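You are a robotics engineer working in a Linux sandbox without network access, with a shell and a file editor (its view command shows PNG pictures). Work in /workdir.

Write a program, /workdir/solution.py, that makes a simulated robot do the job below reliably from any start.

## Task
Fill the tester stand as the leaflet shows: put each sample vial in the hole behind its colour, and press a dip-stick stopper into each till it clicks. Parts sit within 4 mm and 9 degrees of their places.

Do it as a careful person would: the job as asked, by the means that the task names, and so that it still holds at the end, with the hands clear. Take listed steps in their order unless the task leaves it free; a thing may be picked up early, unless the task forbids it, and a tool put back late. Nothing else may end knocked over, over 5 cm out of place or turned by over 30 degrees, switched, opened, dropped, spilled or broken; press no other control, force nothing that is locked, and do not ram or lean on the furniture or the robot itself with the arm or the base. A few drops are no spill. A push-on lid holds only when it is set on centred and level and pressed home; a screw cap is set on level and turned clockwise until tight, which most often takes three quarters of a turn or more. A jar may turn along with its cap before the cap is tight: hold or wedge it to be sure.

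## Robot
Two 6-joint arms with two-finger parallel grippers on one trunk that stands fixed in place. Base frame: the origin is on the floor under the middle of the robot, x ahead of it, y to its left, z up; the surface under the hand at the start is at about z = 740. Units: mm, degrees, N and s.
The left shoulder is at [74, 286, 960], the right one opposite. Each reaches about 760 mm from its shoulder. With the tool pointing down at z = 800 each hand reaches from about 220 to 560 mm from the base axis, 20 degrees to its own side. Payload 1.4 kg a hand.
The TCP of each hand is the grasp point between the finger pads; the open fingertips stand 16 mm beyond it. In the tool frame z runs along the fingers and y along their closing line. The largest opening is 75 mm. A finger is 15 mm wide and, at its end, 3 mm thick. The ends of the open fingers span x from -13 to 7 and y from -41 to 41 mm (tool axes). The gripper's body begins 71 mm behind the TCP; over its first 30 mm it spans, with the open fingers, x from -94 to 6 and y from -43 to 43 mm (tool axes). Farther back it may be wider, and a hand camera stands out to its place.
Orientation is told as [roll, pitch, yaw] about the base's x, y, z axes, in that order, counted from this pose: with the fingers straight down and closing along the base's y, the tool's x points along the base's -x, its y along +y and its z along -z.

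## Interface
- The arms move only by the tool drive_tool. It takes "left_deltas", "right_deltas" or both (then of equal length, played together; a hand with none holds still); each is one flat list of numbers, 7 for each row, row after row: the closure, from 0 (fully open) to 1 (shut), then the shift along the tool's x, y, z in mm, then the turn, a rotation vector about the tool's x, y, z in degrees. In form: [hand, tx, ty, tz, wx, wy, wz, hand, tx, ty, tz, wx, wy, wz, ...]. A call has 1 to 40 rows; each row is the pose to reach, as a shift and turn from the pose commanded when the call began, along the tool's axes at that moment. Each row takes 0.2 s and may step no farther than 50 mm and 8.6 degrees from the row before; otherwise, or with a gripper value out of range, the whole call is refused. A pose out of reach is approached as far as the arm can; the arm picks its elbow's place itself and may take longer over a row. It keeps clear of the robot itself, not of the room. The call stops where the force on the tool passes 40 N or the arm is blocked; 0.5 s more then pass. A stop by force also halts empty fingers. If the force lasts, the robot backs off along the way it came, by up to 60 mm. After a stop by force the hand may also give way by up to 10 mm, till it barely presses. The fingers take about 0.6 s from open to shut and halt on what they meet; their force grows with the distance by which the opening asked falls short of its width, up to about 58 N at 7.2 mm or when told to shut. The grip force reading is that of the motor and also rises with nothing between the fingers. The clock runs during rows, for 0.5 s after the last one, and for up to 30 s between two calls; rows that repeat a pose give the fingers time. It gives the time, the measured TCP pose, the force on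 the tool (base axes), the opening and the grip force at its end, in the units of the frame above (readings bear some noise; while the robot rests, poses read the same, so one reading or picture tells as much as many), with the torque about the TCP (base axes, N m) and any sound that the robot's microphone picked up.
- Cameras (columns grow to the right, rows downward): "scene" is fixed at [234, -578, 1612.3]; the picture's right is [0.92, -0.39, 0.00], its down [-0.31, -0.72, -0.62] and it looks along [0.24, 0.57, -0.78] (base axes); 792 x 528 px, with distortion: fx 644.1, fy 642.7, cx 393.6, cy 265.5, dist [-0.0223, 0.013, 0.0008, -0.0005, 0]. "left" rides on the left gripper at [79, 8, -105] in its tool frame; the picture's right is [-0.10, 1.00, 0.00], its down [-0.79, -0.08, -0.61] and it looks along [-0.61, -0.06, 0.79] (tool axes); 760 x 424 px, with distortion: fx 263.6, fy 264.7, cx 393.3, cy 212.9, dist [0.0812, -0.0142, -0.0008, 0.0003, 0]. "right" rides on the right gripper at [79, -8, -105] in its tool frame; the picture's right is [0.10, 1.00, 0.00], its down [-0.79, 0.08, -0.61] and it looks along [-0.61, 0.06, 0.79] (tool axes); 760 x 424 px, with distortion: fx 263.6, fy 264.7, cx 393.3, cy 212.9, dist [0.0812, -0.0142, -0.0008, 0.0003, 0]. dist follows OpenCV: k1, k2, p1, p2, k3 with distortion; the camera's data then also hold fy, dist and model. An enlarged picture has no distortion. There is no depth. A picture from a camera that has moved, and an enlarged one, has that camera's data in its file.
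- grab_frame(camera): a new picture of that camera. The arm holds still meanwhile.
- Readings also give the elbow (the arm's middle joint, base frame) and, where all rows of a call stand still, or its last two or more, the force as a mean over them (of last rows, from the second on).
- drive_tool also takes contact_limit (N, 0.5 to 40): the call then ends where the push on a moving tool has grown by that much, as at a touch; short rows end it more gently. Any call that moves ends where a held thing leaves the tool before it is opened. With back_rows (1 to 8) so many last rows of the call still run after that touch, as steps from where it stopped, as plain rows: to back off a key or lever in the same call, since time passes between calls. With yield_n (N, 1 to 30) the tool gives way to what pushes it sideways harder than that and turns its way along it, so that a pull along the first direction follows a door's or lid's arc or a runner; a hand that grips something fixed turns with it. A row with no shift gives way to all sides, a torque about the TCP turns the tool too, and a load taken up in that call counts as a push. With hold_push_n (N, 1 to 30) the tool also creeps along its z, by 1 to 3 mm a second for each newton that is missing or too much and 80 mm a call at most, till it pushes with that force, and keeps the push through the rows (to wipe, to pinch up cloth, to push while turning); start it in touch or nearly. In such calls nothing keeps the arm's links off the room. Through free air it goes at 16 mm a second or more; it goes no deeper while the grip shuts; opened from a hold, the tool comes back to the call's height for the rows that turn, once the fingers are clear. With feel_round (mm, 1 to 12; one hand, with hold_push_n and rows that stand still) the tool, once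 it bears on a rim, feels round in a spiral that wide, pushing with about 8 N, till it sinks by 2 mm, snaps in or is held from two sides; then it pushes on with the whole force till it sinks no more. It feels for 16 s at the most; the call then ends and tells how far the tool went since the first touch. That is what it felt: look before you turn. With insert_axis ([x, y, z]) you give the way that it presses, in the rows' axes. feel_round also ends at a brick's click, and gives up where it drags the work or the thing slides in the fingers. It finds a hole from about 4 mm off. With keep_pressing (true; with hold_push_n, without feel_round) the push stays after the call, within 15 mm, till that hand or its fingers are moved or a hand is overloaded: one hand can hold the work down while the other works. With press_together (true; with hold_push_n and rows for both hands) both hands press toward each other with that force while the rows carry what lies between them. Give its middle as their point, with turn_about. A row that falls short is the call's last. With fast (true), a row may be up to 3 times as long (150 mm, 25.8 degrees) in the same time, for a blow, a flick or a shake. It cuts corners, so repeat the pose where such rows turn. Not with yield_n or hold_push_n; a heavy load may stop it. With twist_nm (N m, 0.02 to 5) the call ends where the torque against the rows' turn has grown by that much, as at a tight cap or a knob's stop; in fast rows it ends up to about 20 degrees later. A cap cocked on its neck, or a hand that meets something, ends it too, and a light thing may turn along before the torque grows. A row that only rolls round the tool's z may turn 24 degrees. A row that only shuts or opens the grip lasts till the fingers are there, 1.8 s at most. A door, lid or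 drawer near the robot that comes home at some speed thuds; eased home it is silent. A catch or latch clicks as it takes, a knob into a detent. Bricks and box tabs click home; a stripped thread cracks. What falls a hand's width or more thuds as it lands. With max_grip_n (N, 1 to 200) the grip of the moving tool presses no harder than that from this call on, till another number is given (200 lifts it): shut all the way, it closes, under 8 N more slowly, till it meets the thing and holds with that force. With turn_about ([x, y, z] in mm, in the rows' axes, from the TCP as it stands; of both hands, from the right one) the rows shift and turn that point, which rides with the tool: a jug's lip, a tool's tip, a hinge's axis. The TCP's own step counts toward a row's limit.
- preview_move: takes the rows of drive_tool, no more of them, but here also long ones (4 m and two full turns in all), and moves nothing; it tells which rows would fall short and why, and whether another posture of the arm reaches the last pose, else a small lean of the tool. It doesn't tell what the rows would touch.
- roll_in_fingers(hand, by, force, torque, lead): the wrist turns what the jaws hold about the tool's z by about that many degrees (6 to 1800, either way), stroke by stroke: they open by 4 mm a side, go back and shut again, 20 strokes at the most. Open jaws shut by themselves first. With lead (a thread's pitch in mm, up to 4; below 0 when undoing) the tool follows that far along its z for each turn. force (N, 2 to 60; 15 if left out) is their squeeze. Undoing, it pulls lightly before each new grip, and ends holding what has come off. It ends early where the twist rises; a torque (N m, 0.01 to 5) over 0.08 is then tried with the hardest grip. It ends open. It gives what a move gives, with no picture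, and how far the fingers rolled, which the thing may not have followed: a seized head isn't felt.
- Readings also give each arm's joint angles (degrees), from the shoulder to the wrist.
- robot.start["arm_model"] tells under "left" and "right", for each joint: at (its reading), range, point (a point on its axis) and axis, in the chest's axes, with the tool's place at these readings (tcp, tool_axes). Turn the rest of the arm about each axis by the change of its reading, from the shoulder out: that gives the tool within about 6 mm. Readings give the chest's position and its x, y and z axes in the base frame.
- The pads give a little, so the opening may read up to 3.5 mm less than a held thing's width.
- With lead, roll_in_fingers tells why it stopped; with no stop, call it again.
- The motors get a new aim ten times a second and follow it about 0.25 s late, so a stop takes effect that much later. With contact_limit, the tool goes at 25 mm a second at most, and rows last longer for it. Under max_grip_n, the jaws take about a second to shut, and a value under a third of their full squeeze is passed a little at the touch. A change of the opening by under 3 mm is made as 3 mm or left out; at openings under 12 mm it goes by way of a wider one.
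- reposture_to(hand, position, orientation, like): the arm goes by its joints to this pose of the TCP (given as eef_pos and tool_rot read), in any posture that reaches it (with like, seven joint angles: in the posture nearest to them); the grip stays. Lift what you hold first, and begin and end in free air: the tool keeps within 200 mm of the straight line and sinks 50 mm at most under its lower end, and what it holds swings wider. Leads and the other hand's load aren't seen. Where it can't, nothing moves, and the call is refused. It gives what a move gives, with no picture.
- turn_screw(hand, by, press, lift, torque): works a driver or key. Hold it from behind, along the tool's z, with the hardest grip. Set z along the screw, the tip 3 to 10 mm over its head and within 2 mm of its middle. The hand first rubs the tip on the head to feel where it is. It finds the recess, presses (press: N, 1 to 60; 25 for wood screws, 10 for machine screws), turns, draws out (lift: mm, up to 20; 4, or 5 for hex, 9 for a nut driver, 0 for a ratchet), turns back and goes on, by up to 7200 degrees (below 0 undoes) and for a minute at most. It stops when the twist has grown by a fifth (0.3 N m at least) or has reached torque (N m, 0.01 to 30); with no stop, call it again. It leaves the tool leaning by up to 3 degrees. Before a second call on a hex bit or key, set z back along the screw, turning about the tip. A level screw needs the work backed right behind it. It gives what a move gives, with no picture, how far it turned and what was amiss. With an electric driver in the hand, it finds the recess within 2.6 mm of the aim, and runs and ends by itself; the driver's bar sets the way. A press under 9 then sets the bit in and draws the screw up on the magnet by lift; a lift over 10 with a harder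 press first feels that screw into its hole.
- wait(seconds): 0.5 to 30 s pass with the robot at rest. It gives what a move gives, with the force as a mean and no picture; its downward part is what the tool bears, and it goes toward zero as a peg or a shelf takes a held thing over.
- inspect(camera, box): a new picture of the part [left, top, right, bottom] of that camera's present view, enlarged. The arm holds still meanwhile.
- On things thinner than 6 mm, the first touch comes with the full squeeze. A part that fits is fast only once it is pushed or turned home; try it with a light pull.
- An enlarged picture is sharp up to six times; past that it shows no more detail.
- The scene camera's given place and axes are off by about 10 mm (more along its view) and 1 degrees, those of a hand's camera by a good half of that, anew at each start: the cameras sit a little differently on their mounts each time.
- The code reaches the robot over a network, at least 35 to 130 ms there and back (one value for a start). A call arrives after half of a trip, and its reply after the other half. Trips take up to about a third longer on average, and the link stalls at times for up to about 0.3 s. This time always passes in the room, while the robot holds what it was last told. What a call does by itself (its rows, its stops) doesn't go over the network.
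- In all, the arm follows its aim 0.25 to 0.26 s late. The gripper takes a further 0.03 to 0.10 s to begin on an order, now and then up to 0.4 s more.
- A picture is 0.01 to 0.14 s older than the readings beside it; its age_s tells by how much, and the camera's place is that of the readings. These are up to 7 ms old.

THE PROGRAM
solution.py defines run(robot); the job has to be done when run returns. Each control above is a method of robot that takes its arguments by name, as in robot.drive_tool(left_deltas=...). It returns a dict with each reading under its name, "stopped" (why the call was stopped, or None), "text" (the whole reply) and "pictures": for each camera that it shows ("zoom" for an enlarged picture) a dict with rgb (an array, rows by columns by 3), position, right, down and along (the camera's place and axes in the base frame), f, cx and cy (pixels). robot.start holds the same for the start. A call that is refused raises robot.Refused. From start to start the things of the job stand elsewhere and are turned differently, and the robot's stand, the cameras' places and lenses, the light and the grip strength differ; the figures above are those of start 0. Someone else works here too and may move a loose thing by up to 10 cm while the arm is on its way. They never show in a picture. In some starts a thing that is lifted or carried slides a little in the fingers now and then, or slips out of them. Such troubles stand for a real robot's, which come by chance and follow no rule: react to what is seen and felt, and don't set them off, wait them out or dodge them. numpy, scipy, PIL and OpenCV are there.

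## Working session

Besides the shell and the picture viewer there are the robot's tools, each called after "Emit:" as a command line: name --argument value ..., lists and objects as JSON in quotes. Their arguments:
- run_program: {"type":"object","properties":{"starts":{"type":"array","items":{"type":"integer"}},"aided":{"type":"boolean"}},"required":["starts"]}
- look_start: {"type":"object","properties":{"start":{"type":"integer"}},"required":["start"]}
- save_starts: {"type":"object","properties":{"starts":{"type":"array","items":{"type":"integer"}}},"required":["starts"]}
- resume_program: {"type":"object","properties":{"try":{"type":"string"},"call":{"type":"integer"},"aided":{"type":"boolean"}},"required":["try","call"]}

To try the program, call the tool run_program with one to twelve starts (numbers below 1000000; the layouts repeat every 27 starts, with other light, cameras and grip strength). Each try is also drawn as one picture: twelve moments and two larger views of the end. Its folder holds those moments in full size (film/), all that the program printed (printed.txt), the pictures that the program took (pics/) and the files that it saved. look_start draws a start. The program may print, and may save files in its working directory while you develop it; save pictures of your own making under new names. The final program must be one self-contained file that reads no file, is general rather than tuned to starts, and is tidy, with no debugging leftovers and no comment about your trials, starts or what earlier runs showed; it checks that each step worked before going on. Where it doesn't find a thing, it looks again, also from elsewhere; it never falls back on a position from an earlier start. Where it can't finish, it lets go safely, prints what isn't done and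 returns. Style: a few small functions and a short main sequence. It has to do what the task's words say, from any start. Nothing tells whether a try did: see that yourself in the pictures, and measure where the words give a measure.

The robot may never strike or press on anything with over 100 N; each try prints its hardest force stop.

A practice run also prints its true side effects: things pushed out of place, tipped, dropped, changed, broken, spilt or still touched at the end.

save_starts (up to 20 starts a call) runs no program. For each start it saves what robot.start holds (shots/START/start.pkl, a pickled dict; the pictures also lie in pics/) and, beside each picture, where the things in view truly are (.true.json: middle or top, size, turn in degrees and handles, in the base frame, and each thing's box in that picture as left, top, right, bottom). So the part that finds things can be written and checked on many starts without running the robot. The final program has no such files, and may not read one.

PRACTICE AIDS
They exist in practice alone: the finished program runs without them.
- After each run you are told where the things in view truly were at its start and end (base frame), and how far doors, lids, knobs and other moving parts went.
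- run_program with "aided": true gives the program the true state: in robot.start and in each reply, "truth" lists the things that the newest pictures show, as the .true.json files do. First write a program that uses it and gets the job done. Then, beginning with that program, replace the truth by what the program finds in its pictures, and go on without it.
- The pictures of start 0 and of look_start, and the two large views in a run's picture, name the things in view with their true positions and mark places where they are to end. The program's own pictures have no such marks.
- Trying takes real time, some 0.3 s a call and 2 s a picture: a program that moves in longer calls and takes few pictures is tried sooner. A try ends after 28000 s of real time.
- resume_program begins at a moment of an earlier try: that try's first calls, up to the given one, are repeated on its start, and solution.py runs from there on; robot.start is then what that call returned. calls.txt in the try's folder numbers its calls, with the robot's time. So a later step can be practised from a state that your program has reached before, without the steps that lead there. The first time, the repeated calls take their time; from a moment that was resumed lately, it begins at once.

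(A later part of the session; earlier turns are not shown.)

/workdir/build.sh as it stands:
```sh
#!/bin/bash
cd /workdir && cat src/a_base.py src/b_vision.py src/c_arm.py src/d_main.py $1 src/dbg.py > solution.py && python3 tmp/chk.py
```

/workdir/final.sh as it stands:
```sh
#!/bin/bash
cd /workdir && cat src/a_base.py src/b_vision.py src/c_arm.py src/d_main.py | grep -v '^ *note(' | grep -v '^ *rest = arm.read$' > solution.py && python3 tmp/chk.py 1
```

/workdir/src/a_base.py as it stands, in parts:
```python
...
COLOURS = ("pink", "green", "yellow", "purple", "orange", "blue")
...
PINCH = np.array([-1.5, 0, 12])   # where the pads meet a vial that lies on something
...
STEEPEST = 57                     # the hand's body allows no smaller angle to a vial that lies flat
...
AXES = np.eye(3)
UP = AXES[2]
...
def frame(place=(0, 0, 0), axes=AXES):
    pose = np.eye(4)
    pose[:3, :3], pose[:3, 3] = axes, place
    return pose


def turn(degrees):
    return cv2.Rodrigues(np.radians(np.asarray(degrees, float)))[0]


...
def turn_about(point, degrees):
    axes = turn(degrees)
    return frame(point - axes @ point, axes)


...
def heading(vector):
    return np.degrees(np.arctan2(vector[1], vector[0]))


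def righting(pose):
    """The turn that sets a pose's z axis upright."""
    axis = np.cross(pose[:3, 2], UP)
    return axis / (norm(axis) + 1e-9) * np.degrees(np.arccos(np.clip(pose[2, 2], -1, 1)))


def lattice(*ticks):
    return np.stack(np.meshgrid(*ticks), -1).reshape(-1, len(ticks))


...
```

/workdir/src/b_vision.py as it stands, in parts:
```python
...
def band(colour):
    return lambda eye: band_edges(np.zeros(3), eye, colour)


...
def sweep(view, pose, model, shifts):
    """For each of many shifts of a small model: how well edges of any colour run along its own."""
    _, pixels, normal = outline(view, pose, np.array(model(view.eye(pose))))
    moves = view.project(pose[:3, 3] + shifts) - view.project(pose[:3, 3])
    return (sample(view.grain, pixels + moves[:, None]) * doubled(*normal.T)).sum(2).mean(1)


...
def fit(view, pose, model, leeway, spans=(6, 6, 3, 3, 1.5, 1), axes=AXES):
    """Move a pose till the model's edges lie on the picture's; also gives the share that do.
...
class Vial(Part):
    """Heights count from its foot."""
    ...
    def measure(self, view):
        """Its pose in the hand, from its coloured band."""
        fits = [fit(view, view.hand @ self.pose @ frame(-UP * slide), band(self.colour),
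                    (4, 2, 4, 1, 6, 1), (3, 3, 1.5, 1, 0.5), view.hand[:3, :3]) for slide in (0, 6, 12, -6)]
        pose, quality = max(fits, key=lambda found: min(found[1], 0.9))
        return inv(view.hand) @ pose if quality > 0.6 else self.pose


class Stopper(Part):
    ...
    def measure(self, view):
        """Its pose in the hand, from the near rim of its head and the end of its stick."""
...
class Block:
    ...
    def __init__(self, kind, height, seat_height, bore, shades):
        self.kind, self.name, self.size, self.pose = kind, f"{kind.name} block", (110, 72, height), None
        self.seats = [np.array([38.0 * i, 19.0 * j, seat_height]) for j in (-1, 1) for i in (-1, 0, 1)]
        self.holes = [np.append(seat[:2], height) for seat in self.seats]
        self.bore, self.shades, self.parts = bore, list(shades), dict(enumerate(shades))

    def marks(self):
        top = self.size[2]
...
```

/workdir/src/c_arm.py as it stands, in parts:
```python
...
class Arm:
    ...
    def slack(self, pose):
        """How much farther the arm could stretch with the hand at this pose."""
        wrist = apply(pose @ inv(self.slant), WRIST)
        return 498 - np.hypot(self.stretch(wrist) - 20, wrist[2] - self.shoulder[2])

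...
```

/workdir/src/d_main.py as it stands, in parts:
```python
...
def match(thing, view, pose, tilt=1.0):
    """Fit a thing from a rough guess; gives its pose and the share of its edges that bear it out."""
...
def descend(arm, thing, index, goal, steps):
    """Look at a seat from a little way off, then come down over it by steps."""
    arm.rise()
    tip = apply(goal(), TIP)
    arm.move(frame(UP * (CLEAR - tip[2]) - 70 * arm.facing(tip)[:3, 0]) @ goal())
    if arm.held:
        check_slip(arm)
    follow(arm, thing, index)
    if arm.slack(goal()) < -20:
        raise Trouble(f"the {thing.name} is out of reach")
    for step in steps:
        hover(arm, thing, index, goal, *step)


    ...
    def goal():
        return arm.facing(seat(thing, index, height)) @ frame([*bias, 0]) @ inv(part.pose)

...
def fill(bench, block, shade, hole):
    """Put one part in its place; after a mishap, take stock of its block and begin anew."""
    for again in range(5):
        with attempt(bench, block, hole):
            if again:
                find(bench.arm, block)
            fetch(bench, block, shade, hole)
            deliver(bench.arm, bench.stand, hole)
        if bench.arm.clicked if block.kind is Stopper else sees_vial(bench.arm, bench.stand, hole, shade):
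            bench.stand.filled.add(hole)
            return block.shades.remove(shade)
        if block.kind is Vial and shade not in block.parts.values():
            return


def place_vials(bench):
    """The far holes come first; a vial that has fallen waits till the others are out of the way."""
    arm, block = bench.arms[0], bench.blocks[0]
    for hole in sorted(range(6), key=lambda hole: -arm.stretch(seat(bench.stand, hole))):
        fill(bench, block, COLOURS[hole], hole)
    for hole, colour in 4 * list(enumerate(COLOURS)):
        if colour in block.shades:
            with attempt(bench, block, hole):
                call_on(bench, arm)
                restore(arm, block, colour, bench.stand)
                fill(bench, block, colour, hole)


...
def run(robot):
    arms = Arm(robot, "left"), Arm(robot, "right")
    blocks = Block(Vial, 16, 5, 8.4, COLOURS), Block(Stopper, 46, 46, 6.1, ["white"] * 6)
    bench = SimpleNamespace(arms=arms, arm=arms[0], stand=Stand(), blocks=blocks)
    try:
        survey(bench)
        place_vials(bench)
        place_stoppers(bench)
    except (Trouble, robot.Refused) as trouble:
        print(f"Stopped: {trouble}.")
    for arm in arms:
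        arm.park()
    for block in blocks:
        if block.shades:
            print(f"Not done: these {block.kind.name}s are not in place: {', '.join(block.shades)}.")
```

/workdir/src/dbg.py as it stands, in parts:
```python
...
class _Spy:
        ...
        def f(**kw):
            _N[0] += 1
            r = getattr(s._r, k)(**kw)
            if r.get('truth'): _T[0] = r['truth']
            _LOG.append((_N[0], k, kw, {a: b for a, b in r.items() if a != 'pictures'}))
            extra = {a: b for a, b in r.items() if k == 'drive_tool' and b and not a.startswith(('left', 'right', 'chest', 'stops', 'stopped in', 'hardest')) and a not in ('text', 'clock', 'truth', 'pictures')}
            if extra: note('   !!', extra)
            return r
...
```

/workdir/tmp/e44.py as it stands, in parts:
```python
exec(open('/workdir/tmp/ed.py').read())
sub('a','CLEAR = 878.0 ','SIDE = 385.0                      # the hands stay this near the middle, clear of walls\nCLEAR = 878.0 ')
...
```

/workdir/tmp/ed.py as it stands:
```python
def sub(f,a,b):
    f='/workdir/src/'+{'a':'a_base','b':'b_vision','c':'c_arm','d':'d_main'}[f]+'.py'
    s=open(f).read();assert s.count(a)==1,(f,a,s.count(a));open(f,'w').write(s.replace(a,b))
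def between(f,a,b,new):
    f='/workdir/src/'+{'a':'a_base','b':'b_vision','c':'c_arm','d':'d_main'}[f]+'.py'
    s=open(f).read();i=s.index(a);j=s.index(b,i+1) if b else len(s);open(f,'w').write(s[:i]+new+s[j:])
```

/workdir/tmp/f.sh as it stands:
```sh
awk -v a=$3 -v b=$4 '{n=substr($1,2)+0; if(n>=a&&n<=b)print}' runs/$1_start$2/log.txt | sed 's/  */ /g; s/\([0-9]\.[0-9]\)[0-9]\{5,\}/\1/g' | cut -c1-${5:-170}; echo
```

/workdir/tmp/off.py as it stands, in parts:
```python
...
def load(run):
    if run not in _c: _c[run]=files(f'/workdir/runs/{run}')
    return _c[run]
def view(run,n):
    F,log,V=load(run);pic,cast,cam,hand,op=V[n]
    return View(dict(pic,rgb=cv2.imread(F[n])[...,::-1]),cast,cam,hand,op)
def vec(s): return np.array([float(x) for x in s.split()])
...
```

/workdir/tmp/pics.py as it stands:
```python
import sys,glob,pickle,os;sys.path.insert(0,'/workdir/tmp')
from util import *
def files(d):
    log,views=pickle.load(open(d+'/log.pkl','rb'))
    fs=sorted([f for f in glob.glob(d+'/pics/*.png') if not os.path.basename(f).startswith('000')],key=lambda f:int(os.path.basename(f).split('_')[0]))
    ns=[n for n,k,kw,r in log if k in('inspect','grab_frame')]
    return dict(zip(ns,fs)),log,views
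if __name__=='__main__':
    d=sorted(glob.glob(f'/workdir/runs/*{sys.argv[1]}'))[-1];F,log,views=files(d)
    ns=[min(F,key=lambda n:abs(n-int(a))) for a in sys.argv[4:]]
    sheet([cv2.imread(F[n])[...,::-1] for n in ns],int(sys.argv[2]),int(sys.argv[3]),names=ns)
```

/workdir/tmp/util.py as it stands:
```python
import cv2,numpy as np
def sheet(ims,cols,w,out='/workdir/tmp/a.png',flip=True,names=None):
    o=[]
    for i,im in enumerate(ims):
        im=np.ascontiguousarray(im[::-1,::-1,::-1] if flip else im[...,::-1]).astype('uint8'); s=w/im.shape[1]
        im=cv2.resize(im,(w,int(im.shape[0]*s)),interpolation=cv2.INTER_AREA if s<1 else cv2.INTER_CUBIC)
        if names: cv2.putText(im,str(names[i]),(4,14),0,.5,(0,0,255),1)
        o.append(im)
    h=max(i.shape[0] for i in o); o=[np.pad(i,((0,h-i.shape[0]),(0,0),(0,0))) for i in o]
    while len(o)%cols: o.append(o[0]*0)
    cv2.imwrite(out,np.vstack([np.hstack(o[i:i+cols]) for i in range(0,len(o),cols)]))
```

```bash
cd /workdir && sh tmp/f.sh 041 26 330 384 | cut -c1-230; echo; sh tmp/f.sh 041 2 280 298 | cut -c1-230
```

```text
[330] miss 0 0.98 [-1.5 -0.7 0.5] 0.3 [ 0.2 0.4 -1. ] [ 1.5 33.8 0. 110.4 33.3 99.7 57.4]
[332] miss 0 0.98 [-1.6 -0.8 0.6] 0.3 [ 0.5 0.4 -1.1] [ 1.5 33.8 0. 110.4 33.3 99.7 57.3]
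[341] lay 14 [-0.3 0.3 0.6] [-0.1 -0.8 1.4] [([259.0, 234.0, 764.0], 85)]
[342] lay 11 [-0.1 -0. 0.3] [-0.5 -0.5 1.3] [([259.0, 234.0, 761.0], 85)]
[343] lay 8 [-0.3 0.1 -0.3] [-0.3 0.3 1.2] [([259.0, 234.0, 758.0], 85)]
[344] lay 5 [-0.4 0.2 0.3] [-0.5 -0.6 1.7] [([260.0, 234.0, 755.0], 85)]
[345] lay 2 [ 0.1 -0. 0.3] [-0.6 0.4 0.9] [([260.0, 234.0, 752.0], 85)]
[346] lay -1 [-0.4 -0.2 0.5] [-0.2 -0.2 0.3] [([259.0, 234.0, 749.0], 85)]
[347] lay -4 [-0.4 -0.8 1.8] [-1.2 0.2 5.7] [([260.0, 234.0, 748.0], 87)]
[348] lay -7 [ 0.2 -0.8 2.6] [0. 0. 5.8] [([260.0, 234.0, 747.0], 90)]
[349] lay -10 [ 0.2 -0.5 5.5] [-2.5 0.9 12.8] [([260.0, 234.0, 747.0], 90)]
[353] EVENT pick blue 57 [([260.0, 234.0, 747.0], 90)]
[356] miss 75 1.0 [-5.2 -1.6 -2.1] 1.2 [ 0.5 0.7 -0.4] [ 47.3 28.9 0. 120.4 57.3 113.2 -37.7]
[358] miss 45 0.0 [-0.6 -1.3 -0.2] 0.3 [ 0.9 0.8 -0.3] [ 46.9 35.1 0. 119.8 52.5 113.9 -38.1]
[358] TROUBLE fill the blue vial was lost from sight
[366] loose blue 0.98 [227.9 172. 758.6] [229.9 176. 741.2] [ 0.2 -1. 0. ] [([225.0, 172.0, 747.0], 90)]
[368] loose blue 0.98 [227.9 172. 758.6] [230.6 176.3 741. ] [ 0.2 -1. 0. ] [([225.0, 172.0, 747.0], 90)]
[370] loose blue 0.98 [227.9 172. 758.6] [230.6 176.3 741. ] [ 0.2 -1. 0. ] [([225.0, 172.0, 747.0], 90)]
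[370] EVENT pick blue 100 [([225.0, 172.0, 747.0], 90)]
[371] TROUBLE fill something is in the way
[377] loose blue 0.98 [227.9 169. 758.6] [229.8 176.2 741.4] [ 0.2 -1. 0. ] [([225.0, 172.0, 747.0], 90)]
[379] loose blue 0.98 [227.9 169. 758.6] [230.5 175.9 741.4] [ 0.2 -1. 0. ] [([225.0, 172.0, 747.0], 90)]
[381] loose blue 0.98 [227.9 169. 758.6] [230.5 176. 741.4] [ 0.2 -1. 0. ] [([225.0, 172.0, 747.0], 90)]
[381] EVENT pick blue 100 [([225.0, 172.0, 747.0], 90)]
[382] TROUBLE fill something is in the way


[280] fit left tester stand 0.84 [519.4 63.1 739.9] [1. 1.4 0.6] [-0.1 -0. 0. ] -27.1 tip [503.2 81.8 870.2]
[280] vial 2 0.91 [-0.2 0.4 -0.6]
[284] loose orange 0.91 [502.2 117.4 764. ] [529.7 109.9 737.7] [-0.9 0.5 -0. ] [([521.0, 110.0, 747.0], 90)]
[286] loose orange 0.35 [502.2 117.4 764. ] [514.7 107.8 757.2] [-0.8 0.6 -0.1] [([521.0, 110.0, 747.0], 90)]
[288] loose orange 0.96 [502.2 117.4 764. ] [526.4 110. 739.9] [-0.9 0.5 -0. ] [([521.0, 110.0, 747.0], 90)]
[288] EVENT pick orange -80 [([521.0, 110.0, 747.0], 90)]
[291] miss 75 0.96 [ 1.8 1.3 -0.8] 0.5 [ 0.4 -0.6 -2. ] [22.6 52.9 0. 61.6 53.6 89.8 -8.7]
[293] miss 45 0.96 [1.3 1.9 0.1] 0.5 [-0.1 -0.7 -2. ] [22.8 54.8 0. 64.6 48.9 89.9 -8.6]
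[295] miss 25 0.91 [1. 1.6 3.3] 0.1 [-0.4 -0.7 -2.8] [22.9 56.8 0. 64.6 47.4 89.7 -8.6]
[296] TROUBLE fill something is in the way
```

```bash
cd /workdir && cat tmp/mp.py && python3 tmp/mp.py 041 3 600 13:182,188,190,192,194,208 && python3 - <<'E'
import pickle,numpy as np
L,V=pickle.load(open('runs/041_start13/log.pkl','rb'))
for n,k,kw,r in L:
    if 181<=n<=210 and r.get('truth'):
        print(n,k,[(t['centre'],t['tilt']) for t in r['truth'] if 'pink s' in t['name']], r.get('left_eef_pos'), r.get('left_tool_rot'), r.get('left_width'))
E
```

```text
import sys;sys.path.insert(0,'/workdir/tmp')
from pics import *
ims=[];names=[]
for a in sys.argv[4:]:
    s,ns=a.split(':');F,log,views=files(f'/workdir/runs/{sys.argv[1]}_start{s}')
    for n in ns.split(','):
        n=min(F,key=lambda k:abs(k-int(n)));ims.append(cv2.imread(F[n])[...,::-1]);names.append(f'{s}:{n}')
sheet(ims,int(sys.argv[2]),int(sys.argv[3]),names=names)
181 drive_tool [([592.0, 117.0, 769.0], 15)] [586.3, 115.1, 793.3] [0.9, -25.3, -19.7] 29.8
182 inspect [([592.0, 117.0, 769.0], 15)] None None None
183 drive_tool [([593.0, 114.0, 769.0], 19)] [585.7, 115.6, 789.8] [0.9, -25.0, -19.6] 12.5
184 drive_tool [([594.0, 114.0, 778.0], 19)] [587.3, 115.4, 798.7] [1.0, -24.8, -19.6] 12.5
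185 drive_tool [([591.0, 115.0, 823.0], 20)] [584.3, 116.8, 845.2] [1.0, -24.0, -19.6] 12.5
186 drive_tool [([590.0, 115.0, 862.0], 19)] [583.4, 116.6, 883.1] [1.0, -25.3, -19.5] 12.5
187 drive_tool [([397.0, 11.0, 866.0], 19)] [394.1, 19.2, 888.5] [0.7, -24.7, -40.3] 12.5
188 inspect [([397.0, 11.0, 866.0], 19)] None None None
189 drive_tool [([365.0, 81.0, 871.0], 20)] [362.1, 90.7, 892.4] [0.9, -24.4, -40.1] 12.5
190 inspect [([365.0, 81.0, 871.0], 20)] None None None
191 drive_tool [([315.0, 65.0, 882.0], 19)] [312.6, 74.6, 904.1] [0.5, -24.8, -40.4] 12.5
192 inspect [([315.0, 65.0, 882.0], 19)] None None None
193 drive_tool [([317.0, 34.0, 872.0], 20)] [315.1, 42.6, 894.7] [0.5, -24.3, -40.4] 12.5
194 inspect [([317.0, 34.0, 872.0], 20)] None None None
195 drive_tool [([377.0, 28.0, 868.0], 19)] [374.9, 37.1, 890.0] [0.9, -24.8, -40.1] 12.5
196 inspect [([377.0, 28.0, 868.0], 19)] None None None
197 inspect [([377.0, 28.0, 868.0], 19)] None None None
198 drive_tool [([450.0, -32.0, 820.0], 10)] [444.9, -21.5, 839.3] [0.9, -34.0, -40.0] 12.5
199 inspect [([450.0, -32.0, 820.0], 10)] None None None
200 drive_tool [([453.0, -34.0, 802.0], 10)] [447.8, -24.1, 821.1] [0.8, -34.1, -40.0] 12.5
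201 inspect [([453.0, -34.0, 802.0], 10)] None None None
202 drive_tool [([454.0, -35.0, 795.0], 10)] [447.9, -25.7, 814.4] [0.8, -34.4, -40.1] 12.5
203 inspect [([454.0, -35.0, 795.0], 10)] None None None
204 drive_tool [([461.0, -41.0, 788.0], 33)] [457.3, -35.4, 803.1] [0.8, -38.4, -40.1] 12.3
205 drive_tool [([459.0, -39.0, 830.0], 34)] [457.0, -33.4, 846.7] [0.8, -37.4, -40.0] 12.3
206 drive_tool [([458.0, -39.0, 868.0], 35)] [456.3, -32.9, 884.6] [0.8, -36.9, -40.1] 12.3
207 drive_tool [([395.0, 12.0, 872.0], 38)] [394.1, 18.6, 888.9] [0.9, -34.1, -40.4] 12.3
208 inspect [([395.0, 12.0, 872.0], 38)] None None None
209 inspect [([395.0, 12.0, 872.0], 38)] None None None
210 drive_tool [([447.0, -30.0, 821.0], 38)] [446.5, -23.9, 837.7] [0.7, -34.2, -40.0] 12.5
```

View /workdir/tmp/a.png

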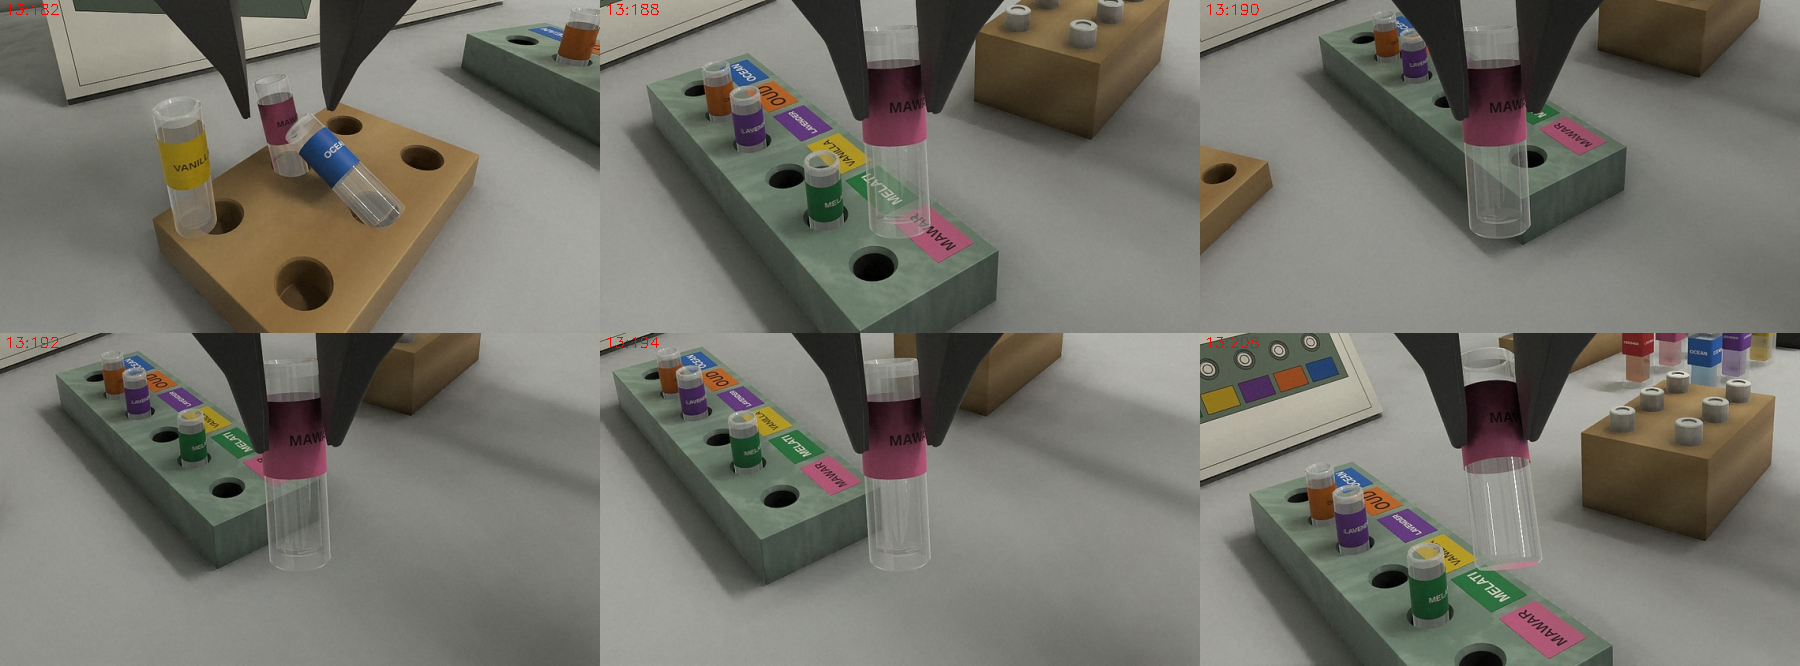

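```bash
cd /workdir && cat tmp/off.py tmp/pics.py; ls -la runs/*/held.pkl | awk '$5>100{print $5,$9}' | head -50; ls runs | cut -d_ -f1 | uniq -c | tr '\n' ';'
```

```text
import sys,glob,pickle,re;sys.path.insert(0,'/workdir/tmp')
from pics import files
from util import sheet
exec(''.join(open(f'/workdir/src/{n}.py').read() for n in ('a_base','b_vision','c_arm','d_main')))
np.set_printoptions(precision=1, suppress=True, linewidth=200)
def note(*a): print(*a)
_c={}
def load(run):
    if run not in _c: _c[run]=files(f'/workdir/runs/{run}')
    return _c[run]
def view(run,n):
    F,log,V=load(run);pic,cast,cam,hand,op=V[n]
    return View(dict(pic,rgb=cv2.imread(F[n])[...,::-1]),cast,cam,hand,op)
def vec(s): return np.array([float(x) for x in s.split()])
def draw(v,pose,edges,col=(255,0,0),im=None):
    im=np.clip(v.rgb,0,255).astype('uint8').copy() if im is None else im
    for p in v.project(apply(pose,np.array(edges)[:,:3])): cv2.circle(im,(int(p[0]*16),int(p[1]*16)),10,col,-1,cv2.LINE_AA,4)
    return im
import sys,glob,pickle,os;sys.path.insert(0,'/workdir/tmp')
from util import *
def files(d):
    log,views=pickle.load(open(d+'/log.pkl','rb'))
    fs=sorted([f for f in glob.glob(d+'/pics/*.png') if not os.path.basename(f).startswith('000')],key=lambda f:int(os.path.basename(f).split('_')[0]))
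    ns=[n for n,k,kw,r in log if k in('inspect','grab_frame')]
    return dict(zip(ns,fs)),log,views
if __name__=='__main__':
    d=sorted(glob.glob(f'/workdir/runs/*{sys.argv[1]}'))[-1];F,log,views=files(d)
    ns=[min(F,key=lambda n:abs(n-int(a))) for a in sys.argv[4:]]
    sheet([cv2.imread(F[n])[...,::-1] for n in ns],int(sys.argv[2]),int(sys.argv[3]),names=ns)
11650 runs/015_start10/held.pkl
21100 runs/015_start11/held.pkl
21120 runs/015_start13/held.pkl
12511 runs/015_start2/held.pkl
21122 runs/015_start6/held.pkl
21899 runs/016_start1000/held.pkl
22608 runs/016_start20001/held.pkl
21110 runs/016_start29/held.pkl
21141 runs/016_start300002/held.pkl
21932 runs/016_start37/held.pkl
21120 runs/016_start41/held.pkl
      1 003;      1 004;      3 005;      1 006;      1 007;      1 008;      1 009;      1 010;      3 011;     12 012;      1 013;      1 014;      6 015;      6 016;      4 018;      4 019;      3 020;      3 021;      3 022;      3 023;      2 024;      1 025;      1 026;      4 027;      6 028;      8 029;      8 030;     10 031;      1 032;     12 033;     12 034;      4 035;     12 036;      3 037;      3 038;      3 039;      6 040;      6 041;
```

```bash
cd /workdir && cat > tmp/hv.py <<'E'
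exec(open('/workdir/tmp/off.py').read())
import os,time
from multiprocessing import Pool
def cases(run):
    F,log,V=load(run); out=[]; col=None
    for l in open(f'/workdir/runs/{run}/log.txt'):
        m=re.match(r'\[(\d+)\] TAKE \w+ (\w+)',l)
        if m: col=m.group(2); prior=None
        if 'EVENT pick' in l: col=None
        if col in (None,'white'): continue
        m=re.match(r'\[(\d+)\] grasp \[(.*?)\]',l)
        if m:
            n=max(k for k in V if k<=int(m.group(1))); hand=V[n][3]
            ax=turn(UP*(heading(hand[:3,1])-90)); p=vec(m.group(2)); p[1]=0
            prior=frame(p,hand[:3,:3].T@ax)
        m=re.match(r'\[(\d+)\]\s+held .*\], (\d+)\)\]',l)
        if m and prior is not None: out.append((run,int(m.group(1)),col,prior,int(m.group(2))))
    return out
def tilt(v,p): return norm(righting(v.hand@p))
def new(self,view):
    def starts():
        for tilt, slide in lattice((0,18,-18,36,-36),(0,6,12,-6))[np.argsort(np.tile(range(5),4),kind='stable')]:
            yield view.hand @ turn_about(PINCH, AXES[1]*tilt) @ self.pose @ frame(-UP*slide)
    fits=[fit(view,s,band(self.colour),(4,2,4,1,6,1),(3,3,1.5,1,0.5),view.hand[:3,:3]) for s in starts()]
    return fits
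def one(c):
    run,n,col,prior,tt=c
    v=view(run,n); part=Vial(col,prior)
    p=part.measure(v)
    fits=new(part,v)
    sh=lattice(*[(-0.6,0,0.6)]*3)
    F=[(tilt(v,inv(v.hand)@f[0]),f[1],sweep(v,f[0],glass,sh).max(),(inv(prior)@inv(v.hand)@f[0])[:3,3]) for f in fits]
    return run,n,col,tt,tilt(v,p),(inv(prior)@p)[:3,3],F
if __name__=='__main__':
    runs=[r for r in sorted(os.listdir('runs')) if r[:3] in ('031','033','034','040','041')]
    C=[c for r in runs for c in cases(r)]
    print(len(C))
    with Pool(os.cpu_count()) as P: R=P.map(one,C)
    pickle.dump(R,open('tmp/hv.pkl','wb'))
E
nproc; time OMP_NUM_THREADS=1 python3 tmp/hv.py && python3 - <<'E'
import pickle,numpy as np
np.set_printoptions(precision=1,suppress=True,linewidth=200)
R=pickle.load(open('/workdir/tmp/hv.pkl','rb'))
e0=[];e1=[]
for run,n,col,tt,t0,d0,F in R:
    b=max(F,key=lambda f:min(f[1],0.9))
    g=max(F,key=lambda f:f[1]+f[2])
    e0.append(t0-tt);e1.append(b[0]-tt)
    if abs(t0-tt)>3.5 or abs(b[0]-tt)>3.5 or abs(g[0]-tt)>5 or tt>4: print(run,n,col,'true',tt,'old %.1f q %.2f'%(t0,max(f[1] for f in F[:4])),d0,'| new %.1f %.2f %.2f'%b[:3],b[3],'| glass %.1f %.2f %.2f'%g[:3],g[3])
print(np.std(e0),np.std(e1))
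E
```

```text
2
290
031_start50 148 purple true 5 old 5.5 q 1.00 [-5.4 -0.1  0.3] | new 5.5 1.00 0.54 [-5.4 -0.1  0.3] | glass 5.6 1.00 0.54 [-5.4 -0.1  0.3]
033_start61 96 orange true 8 old 8.5 q 1.00 [ 1.5 -0.   2.1] | new 8.5 1.00 0.53 [ 1.5 -0.   2.1] | glass 8.5 1.00 0.53 [ 1.5 -0.   2.1]
033_start61 108 orange true 6 old 6.7 q 1.00 [0.2 0.1 2.1] | new 6.7 1.00 0.55 [0.2 0.1 2.1] | glass 6.6 1.00 0.55 [0.1 0.1 2.2]
033_start61 128 orange true 8 old 8.4 q 1.00 [-0.1  0.1  2.1] | new 8.4 1.00 0.54 [-0.1  0.1  2.1] | glass 8.3 1.00 0.54 [-0.1  0.1  2.1]
033_start61 140 orange true 8 old 8.5 q 1.00 [-0.2  0.   2.1] | new 8.5 1.00 0.56 [-0.2  0.   2.1] | glass 8.3 1.00 0.57 [-0.2  0.   2.1]
033_start61 152 orange true 9 old 9.1 q 1.00 [-0.4  0.   2.3] | new 9.1 1.00 0.42 [-0.4  0.   2.3] | glass 9.0 1.00 0.42 [-0.4  0.   2.3]
033_start61 164 orange true 9 old 9.2 q 1.00 [-0.4  0.   2.3] | new 9.2 1.00 0.40 [-0.4  0.   2.3] | glass 9.0 1.00 0.40 [-0.4  0.   2.3]
033_start61 176 orange true 9 old 9.1 q 1.00 [-0.4  0.   2.3] | new 9.1 1.00 0.43 [-0.4  0.   2.3] | glass 8.9 1.00 0.44 [-0.4  0.   2.3]
033_start61 188 orange true 9 old 9.5 q 1.00 [-0.4  0.   2.4] | new 9.5 1.00 0.42 [-0.4  0.   2.4] | glass 9.3 1.00 0.43 [-0.4 -0.   2.3]
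033_start61 200 orange true 9 old 9.2 q 1.00 [-0.5  0.   2.5] | new 9.2 1.00 0.42 [-0.5  0.   2.5] | glass 9.0 1.00 0.42 [-0.5  0.   2.4]
040_start0 178 orange true 16 old 8.3 q 0.83 [-2.3  0.5  6.6] | new 12.1 0.87 0.41 [-1.5  0.6  4.8] | glass 19.1 0.87 0.47 [-2.5  0.5  3.5]
041_start13 188 pink true 19 old 9.7 q 0.70 [-3.1  0.3  9.2] | new 17.5 0.78 0.38 [-1.6  0.3  6. ] | glass 17.5 0.78 0.38 [-1.6  0.3  6. ]
041_start13 208 pink true 38 old 8.6 q 0.00 [-0. -0.  0.] | new 38.9 0.83 0.38 [-17.3  -0.2  15.6] | glass 38.9 0.83 0.38 [-17.3  -0.2  15.6]
041_start13 220 pink true 38 old 8.5 q 0.00 [-0. -0.  0.] | new 39.0 0.83 0.40 [-17.3  -0.3  15.6] | glass 39.0 0.83 0.40 [-17.3  -0.3  15.6]
041_start13 232 pink true 38 old 8.4 q 0.00 [-0. -0.  0.] | new 38.7 0.87 0.38 [-17.   -0.3  15.4] | glass 38.7 0.87 0.38 [-17.   -0.3  15.4]
041_start13 244 pink true 38 old 8.4 q 0.00 [-0. -0.  0.] | new 38.9 0.87 0.38 [-17.2  -0.3  15.5] | glass 38.9 0.87 0.38 [-17.2  -0.3  15.5]
041_start13 256 pink true 38 old 8.5 q 0.00 [-0. -0.  0.] | new 38.7 0.83 0.28 [-17.2  -0.2  15.5] | glass 38.7 0.83 0.28 [-17.2  -0.2  15.5]
041_start13 268 pink true 38 old 8.4 q 0.00 [-0. -0.  0.] | new 39.5 0.87 0.30 [-17.5  -0.2  15.8] | glass 39.5 0.87 0.30 [-17.5  -0.2  15.8]
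041_start13 280 pink true 39 old 8.5 q 0.00 [-0. -0.  0.] | new 40.1 0.83 0.28 [-17.8  -0.2  16.1] | glass 40.1 0.83 0.28 [-17.8  -0.2  16.1]
041_start13 292 pink true 41 old 8.7 q 0.00 [-0. -0.  0.] | new 8.7 0.00 0.23 [ 0.  0. -0.] | glass 8.7 0.00 0.29 [-0.  0.  6.]
041_start13 304 pink true 43 old 8.5 q 0.00 [-0. -0.  0.] | new 43.7 0.83 0.28 [-19.5  -0.2  18. ] | glass 43.7 0.83 0.28 [-19.5  -0.2  18. ]
5.37021475978345 1.981757423693806
real	0m55.099s
user	1m39.122s
sys	0m3.705s
```

```bash
cd /workdir && python3 tmp/mp.py 041 3 600 26:356,358,370 2:288,293,295 && python3 - <<'E'
import pickle,numpy as np
for run,a,b in (('041_start26',369,372),('041_start2',294,297)):
  L,V=pickle.load(open(f'runs/{run}/log.pkl','rb'))
  for n,k,kw,r in L:
    if a<=n<=b and k=='drive_tool':
        print(n,r['text'][:700].replace('\n',' | '))
E
```

```text
369 clock: 482.9 | left_eef_pos: [180.2, 209.9, 928.2] | left_tool_rot: [0.7, -7.9, -38.6] | left_force: [3.3, -0.5, 1.9] | left_torque: [0.26, 0.42, -0.06] | left_width: 30.0 | left_grip_force: 0.1 | left_joint angles: [37.8, -24.6, 0.0, 134.7, 62.0, 90.6, -0.8] | left_elbow: [-10.9, 355.0, 1200.1] | left hand out of reach, approached as far as the arm can: row 1 (row 1: the arm would meet the robot's body; short by 6.0 mm and 0.0 degrees) | right_eef_pos: [295.0, -360.8, 965.9] | right_tool_rot: [1.0, -1.3, -15.1] | right_force: [0.4, -0.1, -0.1] | right_torque: [0.02, -0.03, 0.02] | right_width: 74.9 | right_grip_force: 0.0 | right_joint angles: [-15.1, 2.1, 0.0, 105.5, 71.1, 89.0, 0.0] | right_elbow: [87.9, -307.9, 1224.1] | l
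371 clock: 485.9 | left_eef_pos: [180.3, 209.9, 928.2] | left_tool_rot: [0.7, -7.9, -38.6] | left_force: [1.2, -1.4, 2.5] | left_torque: [0.13, 0.27, -0.05] | left_width: 30.0 | left_grip_force: 0.0 | left_joint angles: [37.8, -24.6, 0.0, 134.7, 62.0, 90.6, -0.8] | left_elbow: [-10.9, 355.0, 1200.1] | left hand out of reach, approached as far as the arm can: row 2 (row 2: the arm would meet the robot's body; short by 11.0 mm and 5.0 degrees) | right_eef_pos: [295.0, -360.8, 965.9] | right_tool_rot: [1.0, -1.3, -15.1] | right_force: [0.2, -0.6, -0.3] | right_torque: [0.0, 0.02, -0.02] | right_width: 74.9 | right_grip_force: 0.1 | right_joint angles: [-15.1, 2.1, 0.0, 105.5, 71.1, 89.0, 0.0] | right_elbow: [87.9, -307.9, 1224.1] | l
372 clock: 488.1 | left_eef_pos: [325.3, 145.4, 973.9] | left_tool_rot: [1.1, -25.5, -30.8] | left_force: [-1.5, -0.6, 0.4] | left_torque: [0.01, 0.04, -0.01] | left_width: 30.0 | left_grip_force: 0.0 | left_joint angles: [30.9, -6.2, 0.0, 112.9, 47.8, 91.2, 0.1] | left_elbow: [53.0, 304.2, 1222.1] | right_eef_pos: [295.0, -360.8, 965.9] | right_tool_rot: [1.0, -1.3, -15.1] | right_force: [-0.2, 0.5, -0.1] | right_torque: [0.0, -0.04, 0.02] | right_width: 74.9 | right_grip_force: 0.0 | right_joint angles: [-15.2, 2.1, 0.0, 105.5, 71.1, 89.0, 0.0] | right_elbow: [87.9, -307.9, 1224.1] | left joints allow a turn about the tool's z of: [120.0, -120.0] | chest position: [-0.2, -0.1, 959.9] | chest axes: [[1.0, 0.0, 0.0], [0.0, 1.0, 0.0]
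294 clock: 346.8 | left_eef_pos: [509.0, 116.7, 783.3] | left_tool_rot: [1.4, -11.0, -31.7] | left_force: [-0.4, 1.0, 3.3] | left_torque: [-0.1, -0.09, -0.07] | left_width: 29.9 | left_grip_force: 0.0 | left_joint angles: [22.9, 56.8, 0.0, 64.6, 47.4, 89.7, -8.6] | left_elbow: [282.0, 206.0, 1103.9] | right_eef_pos: [296.5, -361.8, 966.7] | right_tool_rot: [-0.8, -8.8, -14.0] | right_force: [-0.7, -0.3, -0.2] | right_torque: [0.0, -0.02, 0.03] | right_width: 75.0 | right_grip_force: 0.0 | right_joint angles: [-14.1, -4.5, 0.0, 111.1, 64.6, 90.8, -0.2] | right_elbow: [59.1, -300.1, 1222.8] | left joints allow a turn about the tool's z of: [110.0, -130.0] | chest position: [-0.1, 0.1, 960.2] | chest axes: [[1.0, 0.0, 0.0001], [0.0, 1.
296 clock: 348.2 | left_eef_pos: [508.8, 116.9, 782.8] | left_tool_rot: [1.5, -11.0, -31.7] | left_force: [3.1, -0.7, 9.2] | left_torque: [-0.18, 0.11, -0.05] | left_width: 29.9 | left_grip_force: 0.1 | left_joint angles: [22.9, 56.9, 0.0, 64.7, 47.3, 89.8, -8.6] | left_elbow: [282.0, 206.0, 1103.9] | right_eef_pos: [296.5, -361.8, 966.7] | right_tool_rot: [-0.8, -8.8, -14.0] | right_force: [0.1, -0.3, 0.2] | right_torque: [0.02, -0.01, -0.01] | right_width: 75.0 | right_grip_force: 0.0 | right_joint angles: [-14.1, -4.5, 0.0, 111.1, 64.6, 90.8, -0.2] | right_elbow: [59.1, -300.1, 1222.8] | left joints allow a turn about the tool's z of: [110.0, -130.0] | chest position: [-0.2, 0.1, 960.2] | chest axes: [[1.0, 0.0, 0.0002], [0.0, 1.
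297 clock: 350.8 | left_eef_pos: [509.5, 117.8, 846.6] | left_tool_rot: [1.4, -10.4, -31.6] | left_force: [0.2, 0.6, -1.0] | left_torque: [-0.03, -0.05, 0.03] | left_width: 30.0 | left_grip_force: 0.0 | left_joint angles: [22.8, 53.7, 0.0, 55.8, 59.9, 89.8, -8.7] | left_elbow: [275.0, 209.9, 1116.0] | right_eef_pos: [296.5, -361.8, 966.7] | right_tool_rot: [-0.8, -8.8, -14.0] | right_force: [0.1, -0.2, 0.5] | right_torque: [0.01, 0.02, 0.01] | right_width: 75.0 | right_grip_force: 0.0 | right_joint angles: [-14.1, -4.5, 0.0, 111.1, 64.6, 90.8, -0.2] | right_elbow: [59.1, -300.1, 1222.8] | left joints allow a turn about the tool's z of: [110.0, -130.0] | chest position: [-0.0, 0.1, 960.2] | chest axes: [[1.0, 0.0, 0.0], [0.0, 1.0, 0.
```

View /workdir/tmp/a.png

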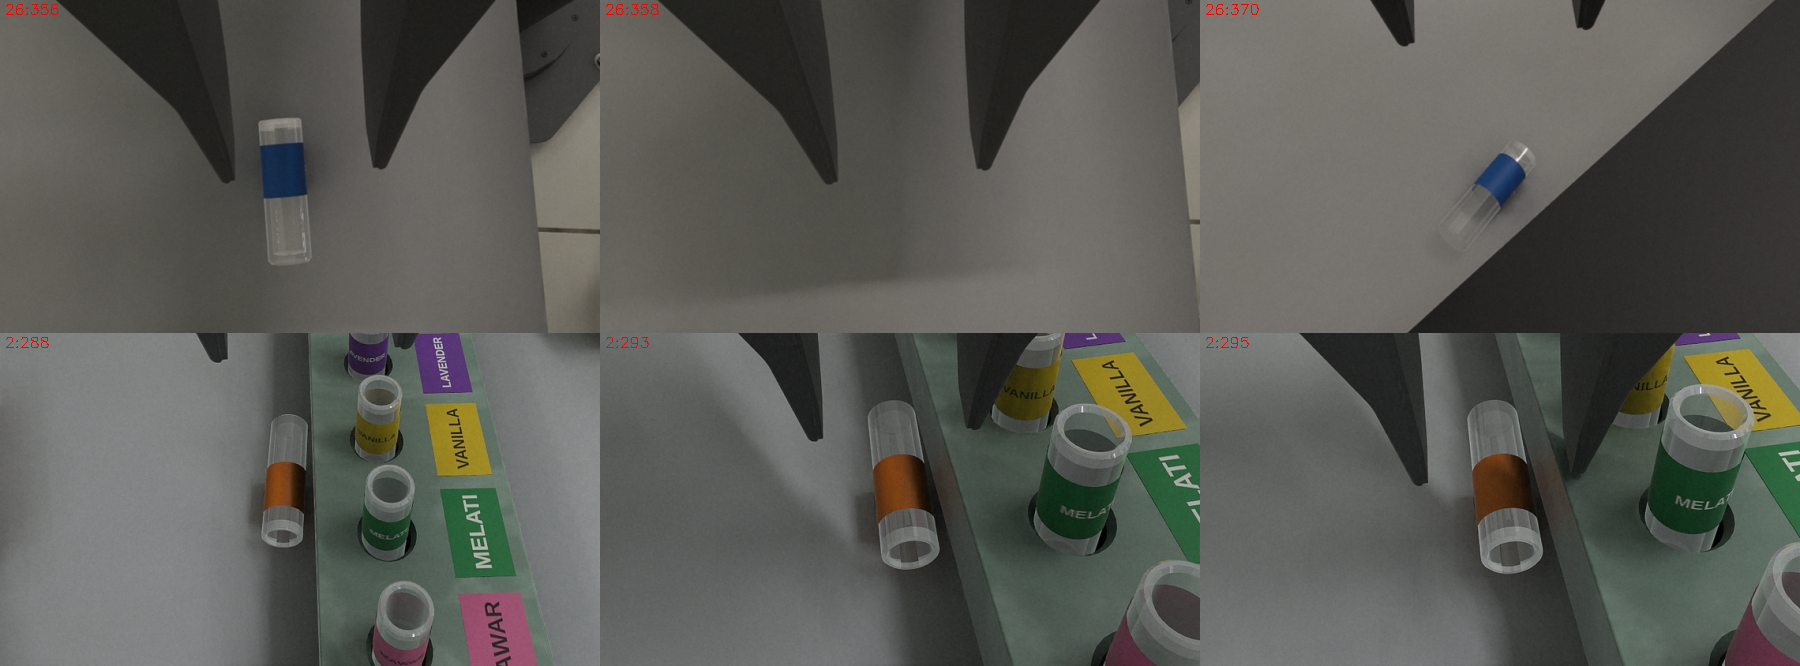

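```bash
cd /workdir && cat > tmp/e45.py <<'E'
exec(open('/workdir/tmp/ed.py').read())
sub('b','''        fits = [fit(view, view.hand @ self.pose @ frame(-UP * slide), band(self.colour),
                    (4, 2, 4, 1, 6, 1), (3, 3, 1.5, 1, 0.5), view.hand[:3, :3]) for slide in (0, 6, 12, -6)]
        pose, quality = max(fits, key=lambda found: min(found[1], 0.9))
''','''        starts = [view.hand @ turn_about(PINCH, AXES[1] * tilt) @ self.pose @ frame(-UP * slide)
                  for tilt in (0, 15, -15, 30, -30, 42) for slide in (0, 6, 12, -6)]
        fits = [fit(view, start, band(self.colour), (4, 2, 4, 1, 6, 1), (3, 3, 1.5, 1, 0.5), view.hand[:3, :3])
                for start in starts]
        pose, quality = max(fits, key=lambda found: min(found[1], 0.9))
''')
sub('d','''    if arm.slack(goal()) < -20:
''','''    if arm.slack(goal()) < -20 or 180 - norm(righting(goal())) > STEEPEST + 5:
''')
sub('b','''        self.bore, self.shades, self.parts = bore, list(shades), dict(enumerate(shades))
''','''        self.bore, self.shades, self.parts = bore, list(shades), dict(enumerate(shades))
        self.owed = list(COLOURS)     # the holes of the stand that still lack a part of this kind
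''')
sub('d','''            bench.stand.filled.add(hole)
            return block.shades.remove(shade)
''','''            bench.stand.filled.add(hole)
            block.shades.remove(shade)
            block.owed.remove(COLOURS[hole])
            return
''')
sub('d','''        if colour in block.shades:
''','''        if colour in block.owed:
''')
sub('d','''        if block.shades:
            print(f"Not done: these {block.kind.name}s are not in place: {', '.join(block.shades)}.")
''','''        if block.owed:
            print(f"Not done: no {block.kind.name} is in place for {', '.join(block.owed)}.")
''')
E
python3 tmp/e45.py && ./build.sh && grep -h -A12 "EVENT pick .* 57" runs/041_start*/log.txt | grep held | cut -c1-150; grep -h -B3 -A1 "EVENT slip" runs/041_start*/log.txt | grep -E "held|slip" | cut -c1-200
```

```text
[349]   held [ 2.3 -0.2 -0.1] [-0.2 -1.  -0. ] [([392.0, 215.0, 866.0], 2)] 13.3
[399]   held [ 2.1 -0.2  0.5] [-0.2 -1.5 -0. ] [([474.0, 162.0, 882.0], 2)] 13.0
[575]   held [ 2.  -0.1  0.6] [-0.1 -1.  -0. ] [([478.0, 157.0, 882.0], 2)] 13.3
[268]   held [ 2.7 -0.1 -0.8] [-0.2 -1.5 -0. ] [([389.0, 289.0, 879.0], 2)] 13.2
[282]   held [ 2.5 -0.1 -0.5] [-0.3 -0.4 -0. ] [([431.0, 166.0, 871.0], 2)] 13.3
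[188]   held [-3.1  0.3  9.3] [-0.1  9.   0. ] [([397.0, 11.0, 866.0], 19)] 12.5
[196] EVENT slip [array([9.3, 9. ]), array([0., 0.]), array([9.4, 8.3]), array([9.4, 8.7]), array([0., 0.])]
[102]   held [0.9 0.2 3.3] [ 0.2  0.3 -0. ] [([474.0, 99.0, 863.0], 1)] 13.0
[110] EVENT slip [array([3.3, 0.3]), array([3.4, 0.2]), array([3.6, 0.1]), array([3.3, 0.3]), array([ 3.8, -0.2])]
[191]   held [-0.3  0.1  3.3] [0. 0. 0.] [([384.0, 145.0, 866.0], 1)] 13.0
[199] EVENT slip [array([3.3, 0. ]), array([ 3.3, -0.1]), array([3.2, 0.1]), array([2.9, 0.3]), array([ 3.9, -0.6])]
[195]   held [-0.4 -0.3  3.4] [-0.8 -1.4 -0. ] [([412.0, -38.0, 864.0], 1)] 12.7
[203] EVENT slip [array([ 3.4, -1.4]), array([ 2.9, -0.9]), array([ 3. , -1.1]), array([ 2.1, -0.2]), array([1.1, 1. ])]
```

```bash
cd /workdir && ./final.sh && cp -r src src_042 && cp solution.py solution_042.py && wc solution.py && grep -nE "note|truth|pickle|open\(" solution.py; awk 'length>120' solution.py | wc -l; python3 -c "
for s in [18920,33318,60007,83,2189,7370,12345,45678,222222,345678,654321,888890]: print(s,s%27,end='; ')"
```

```text
unused ['step', 'goal', 'head', 'run', 'starts', 'apart', 'fall', 'against_wood', 'slipped', 'colours', 'place', 'cover']
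 1253  7432 57210 solution.py
0
18920 20; 33318 0; 60007 13; 83 2; 2189 2; 7370 26; 12345 6; 45678 21; 222222 12; 345678 24; 654321 3; 888890 23; 
```

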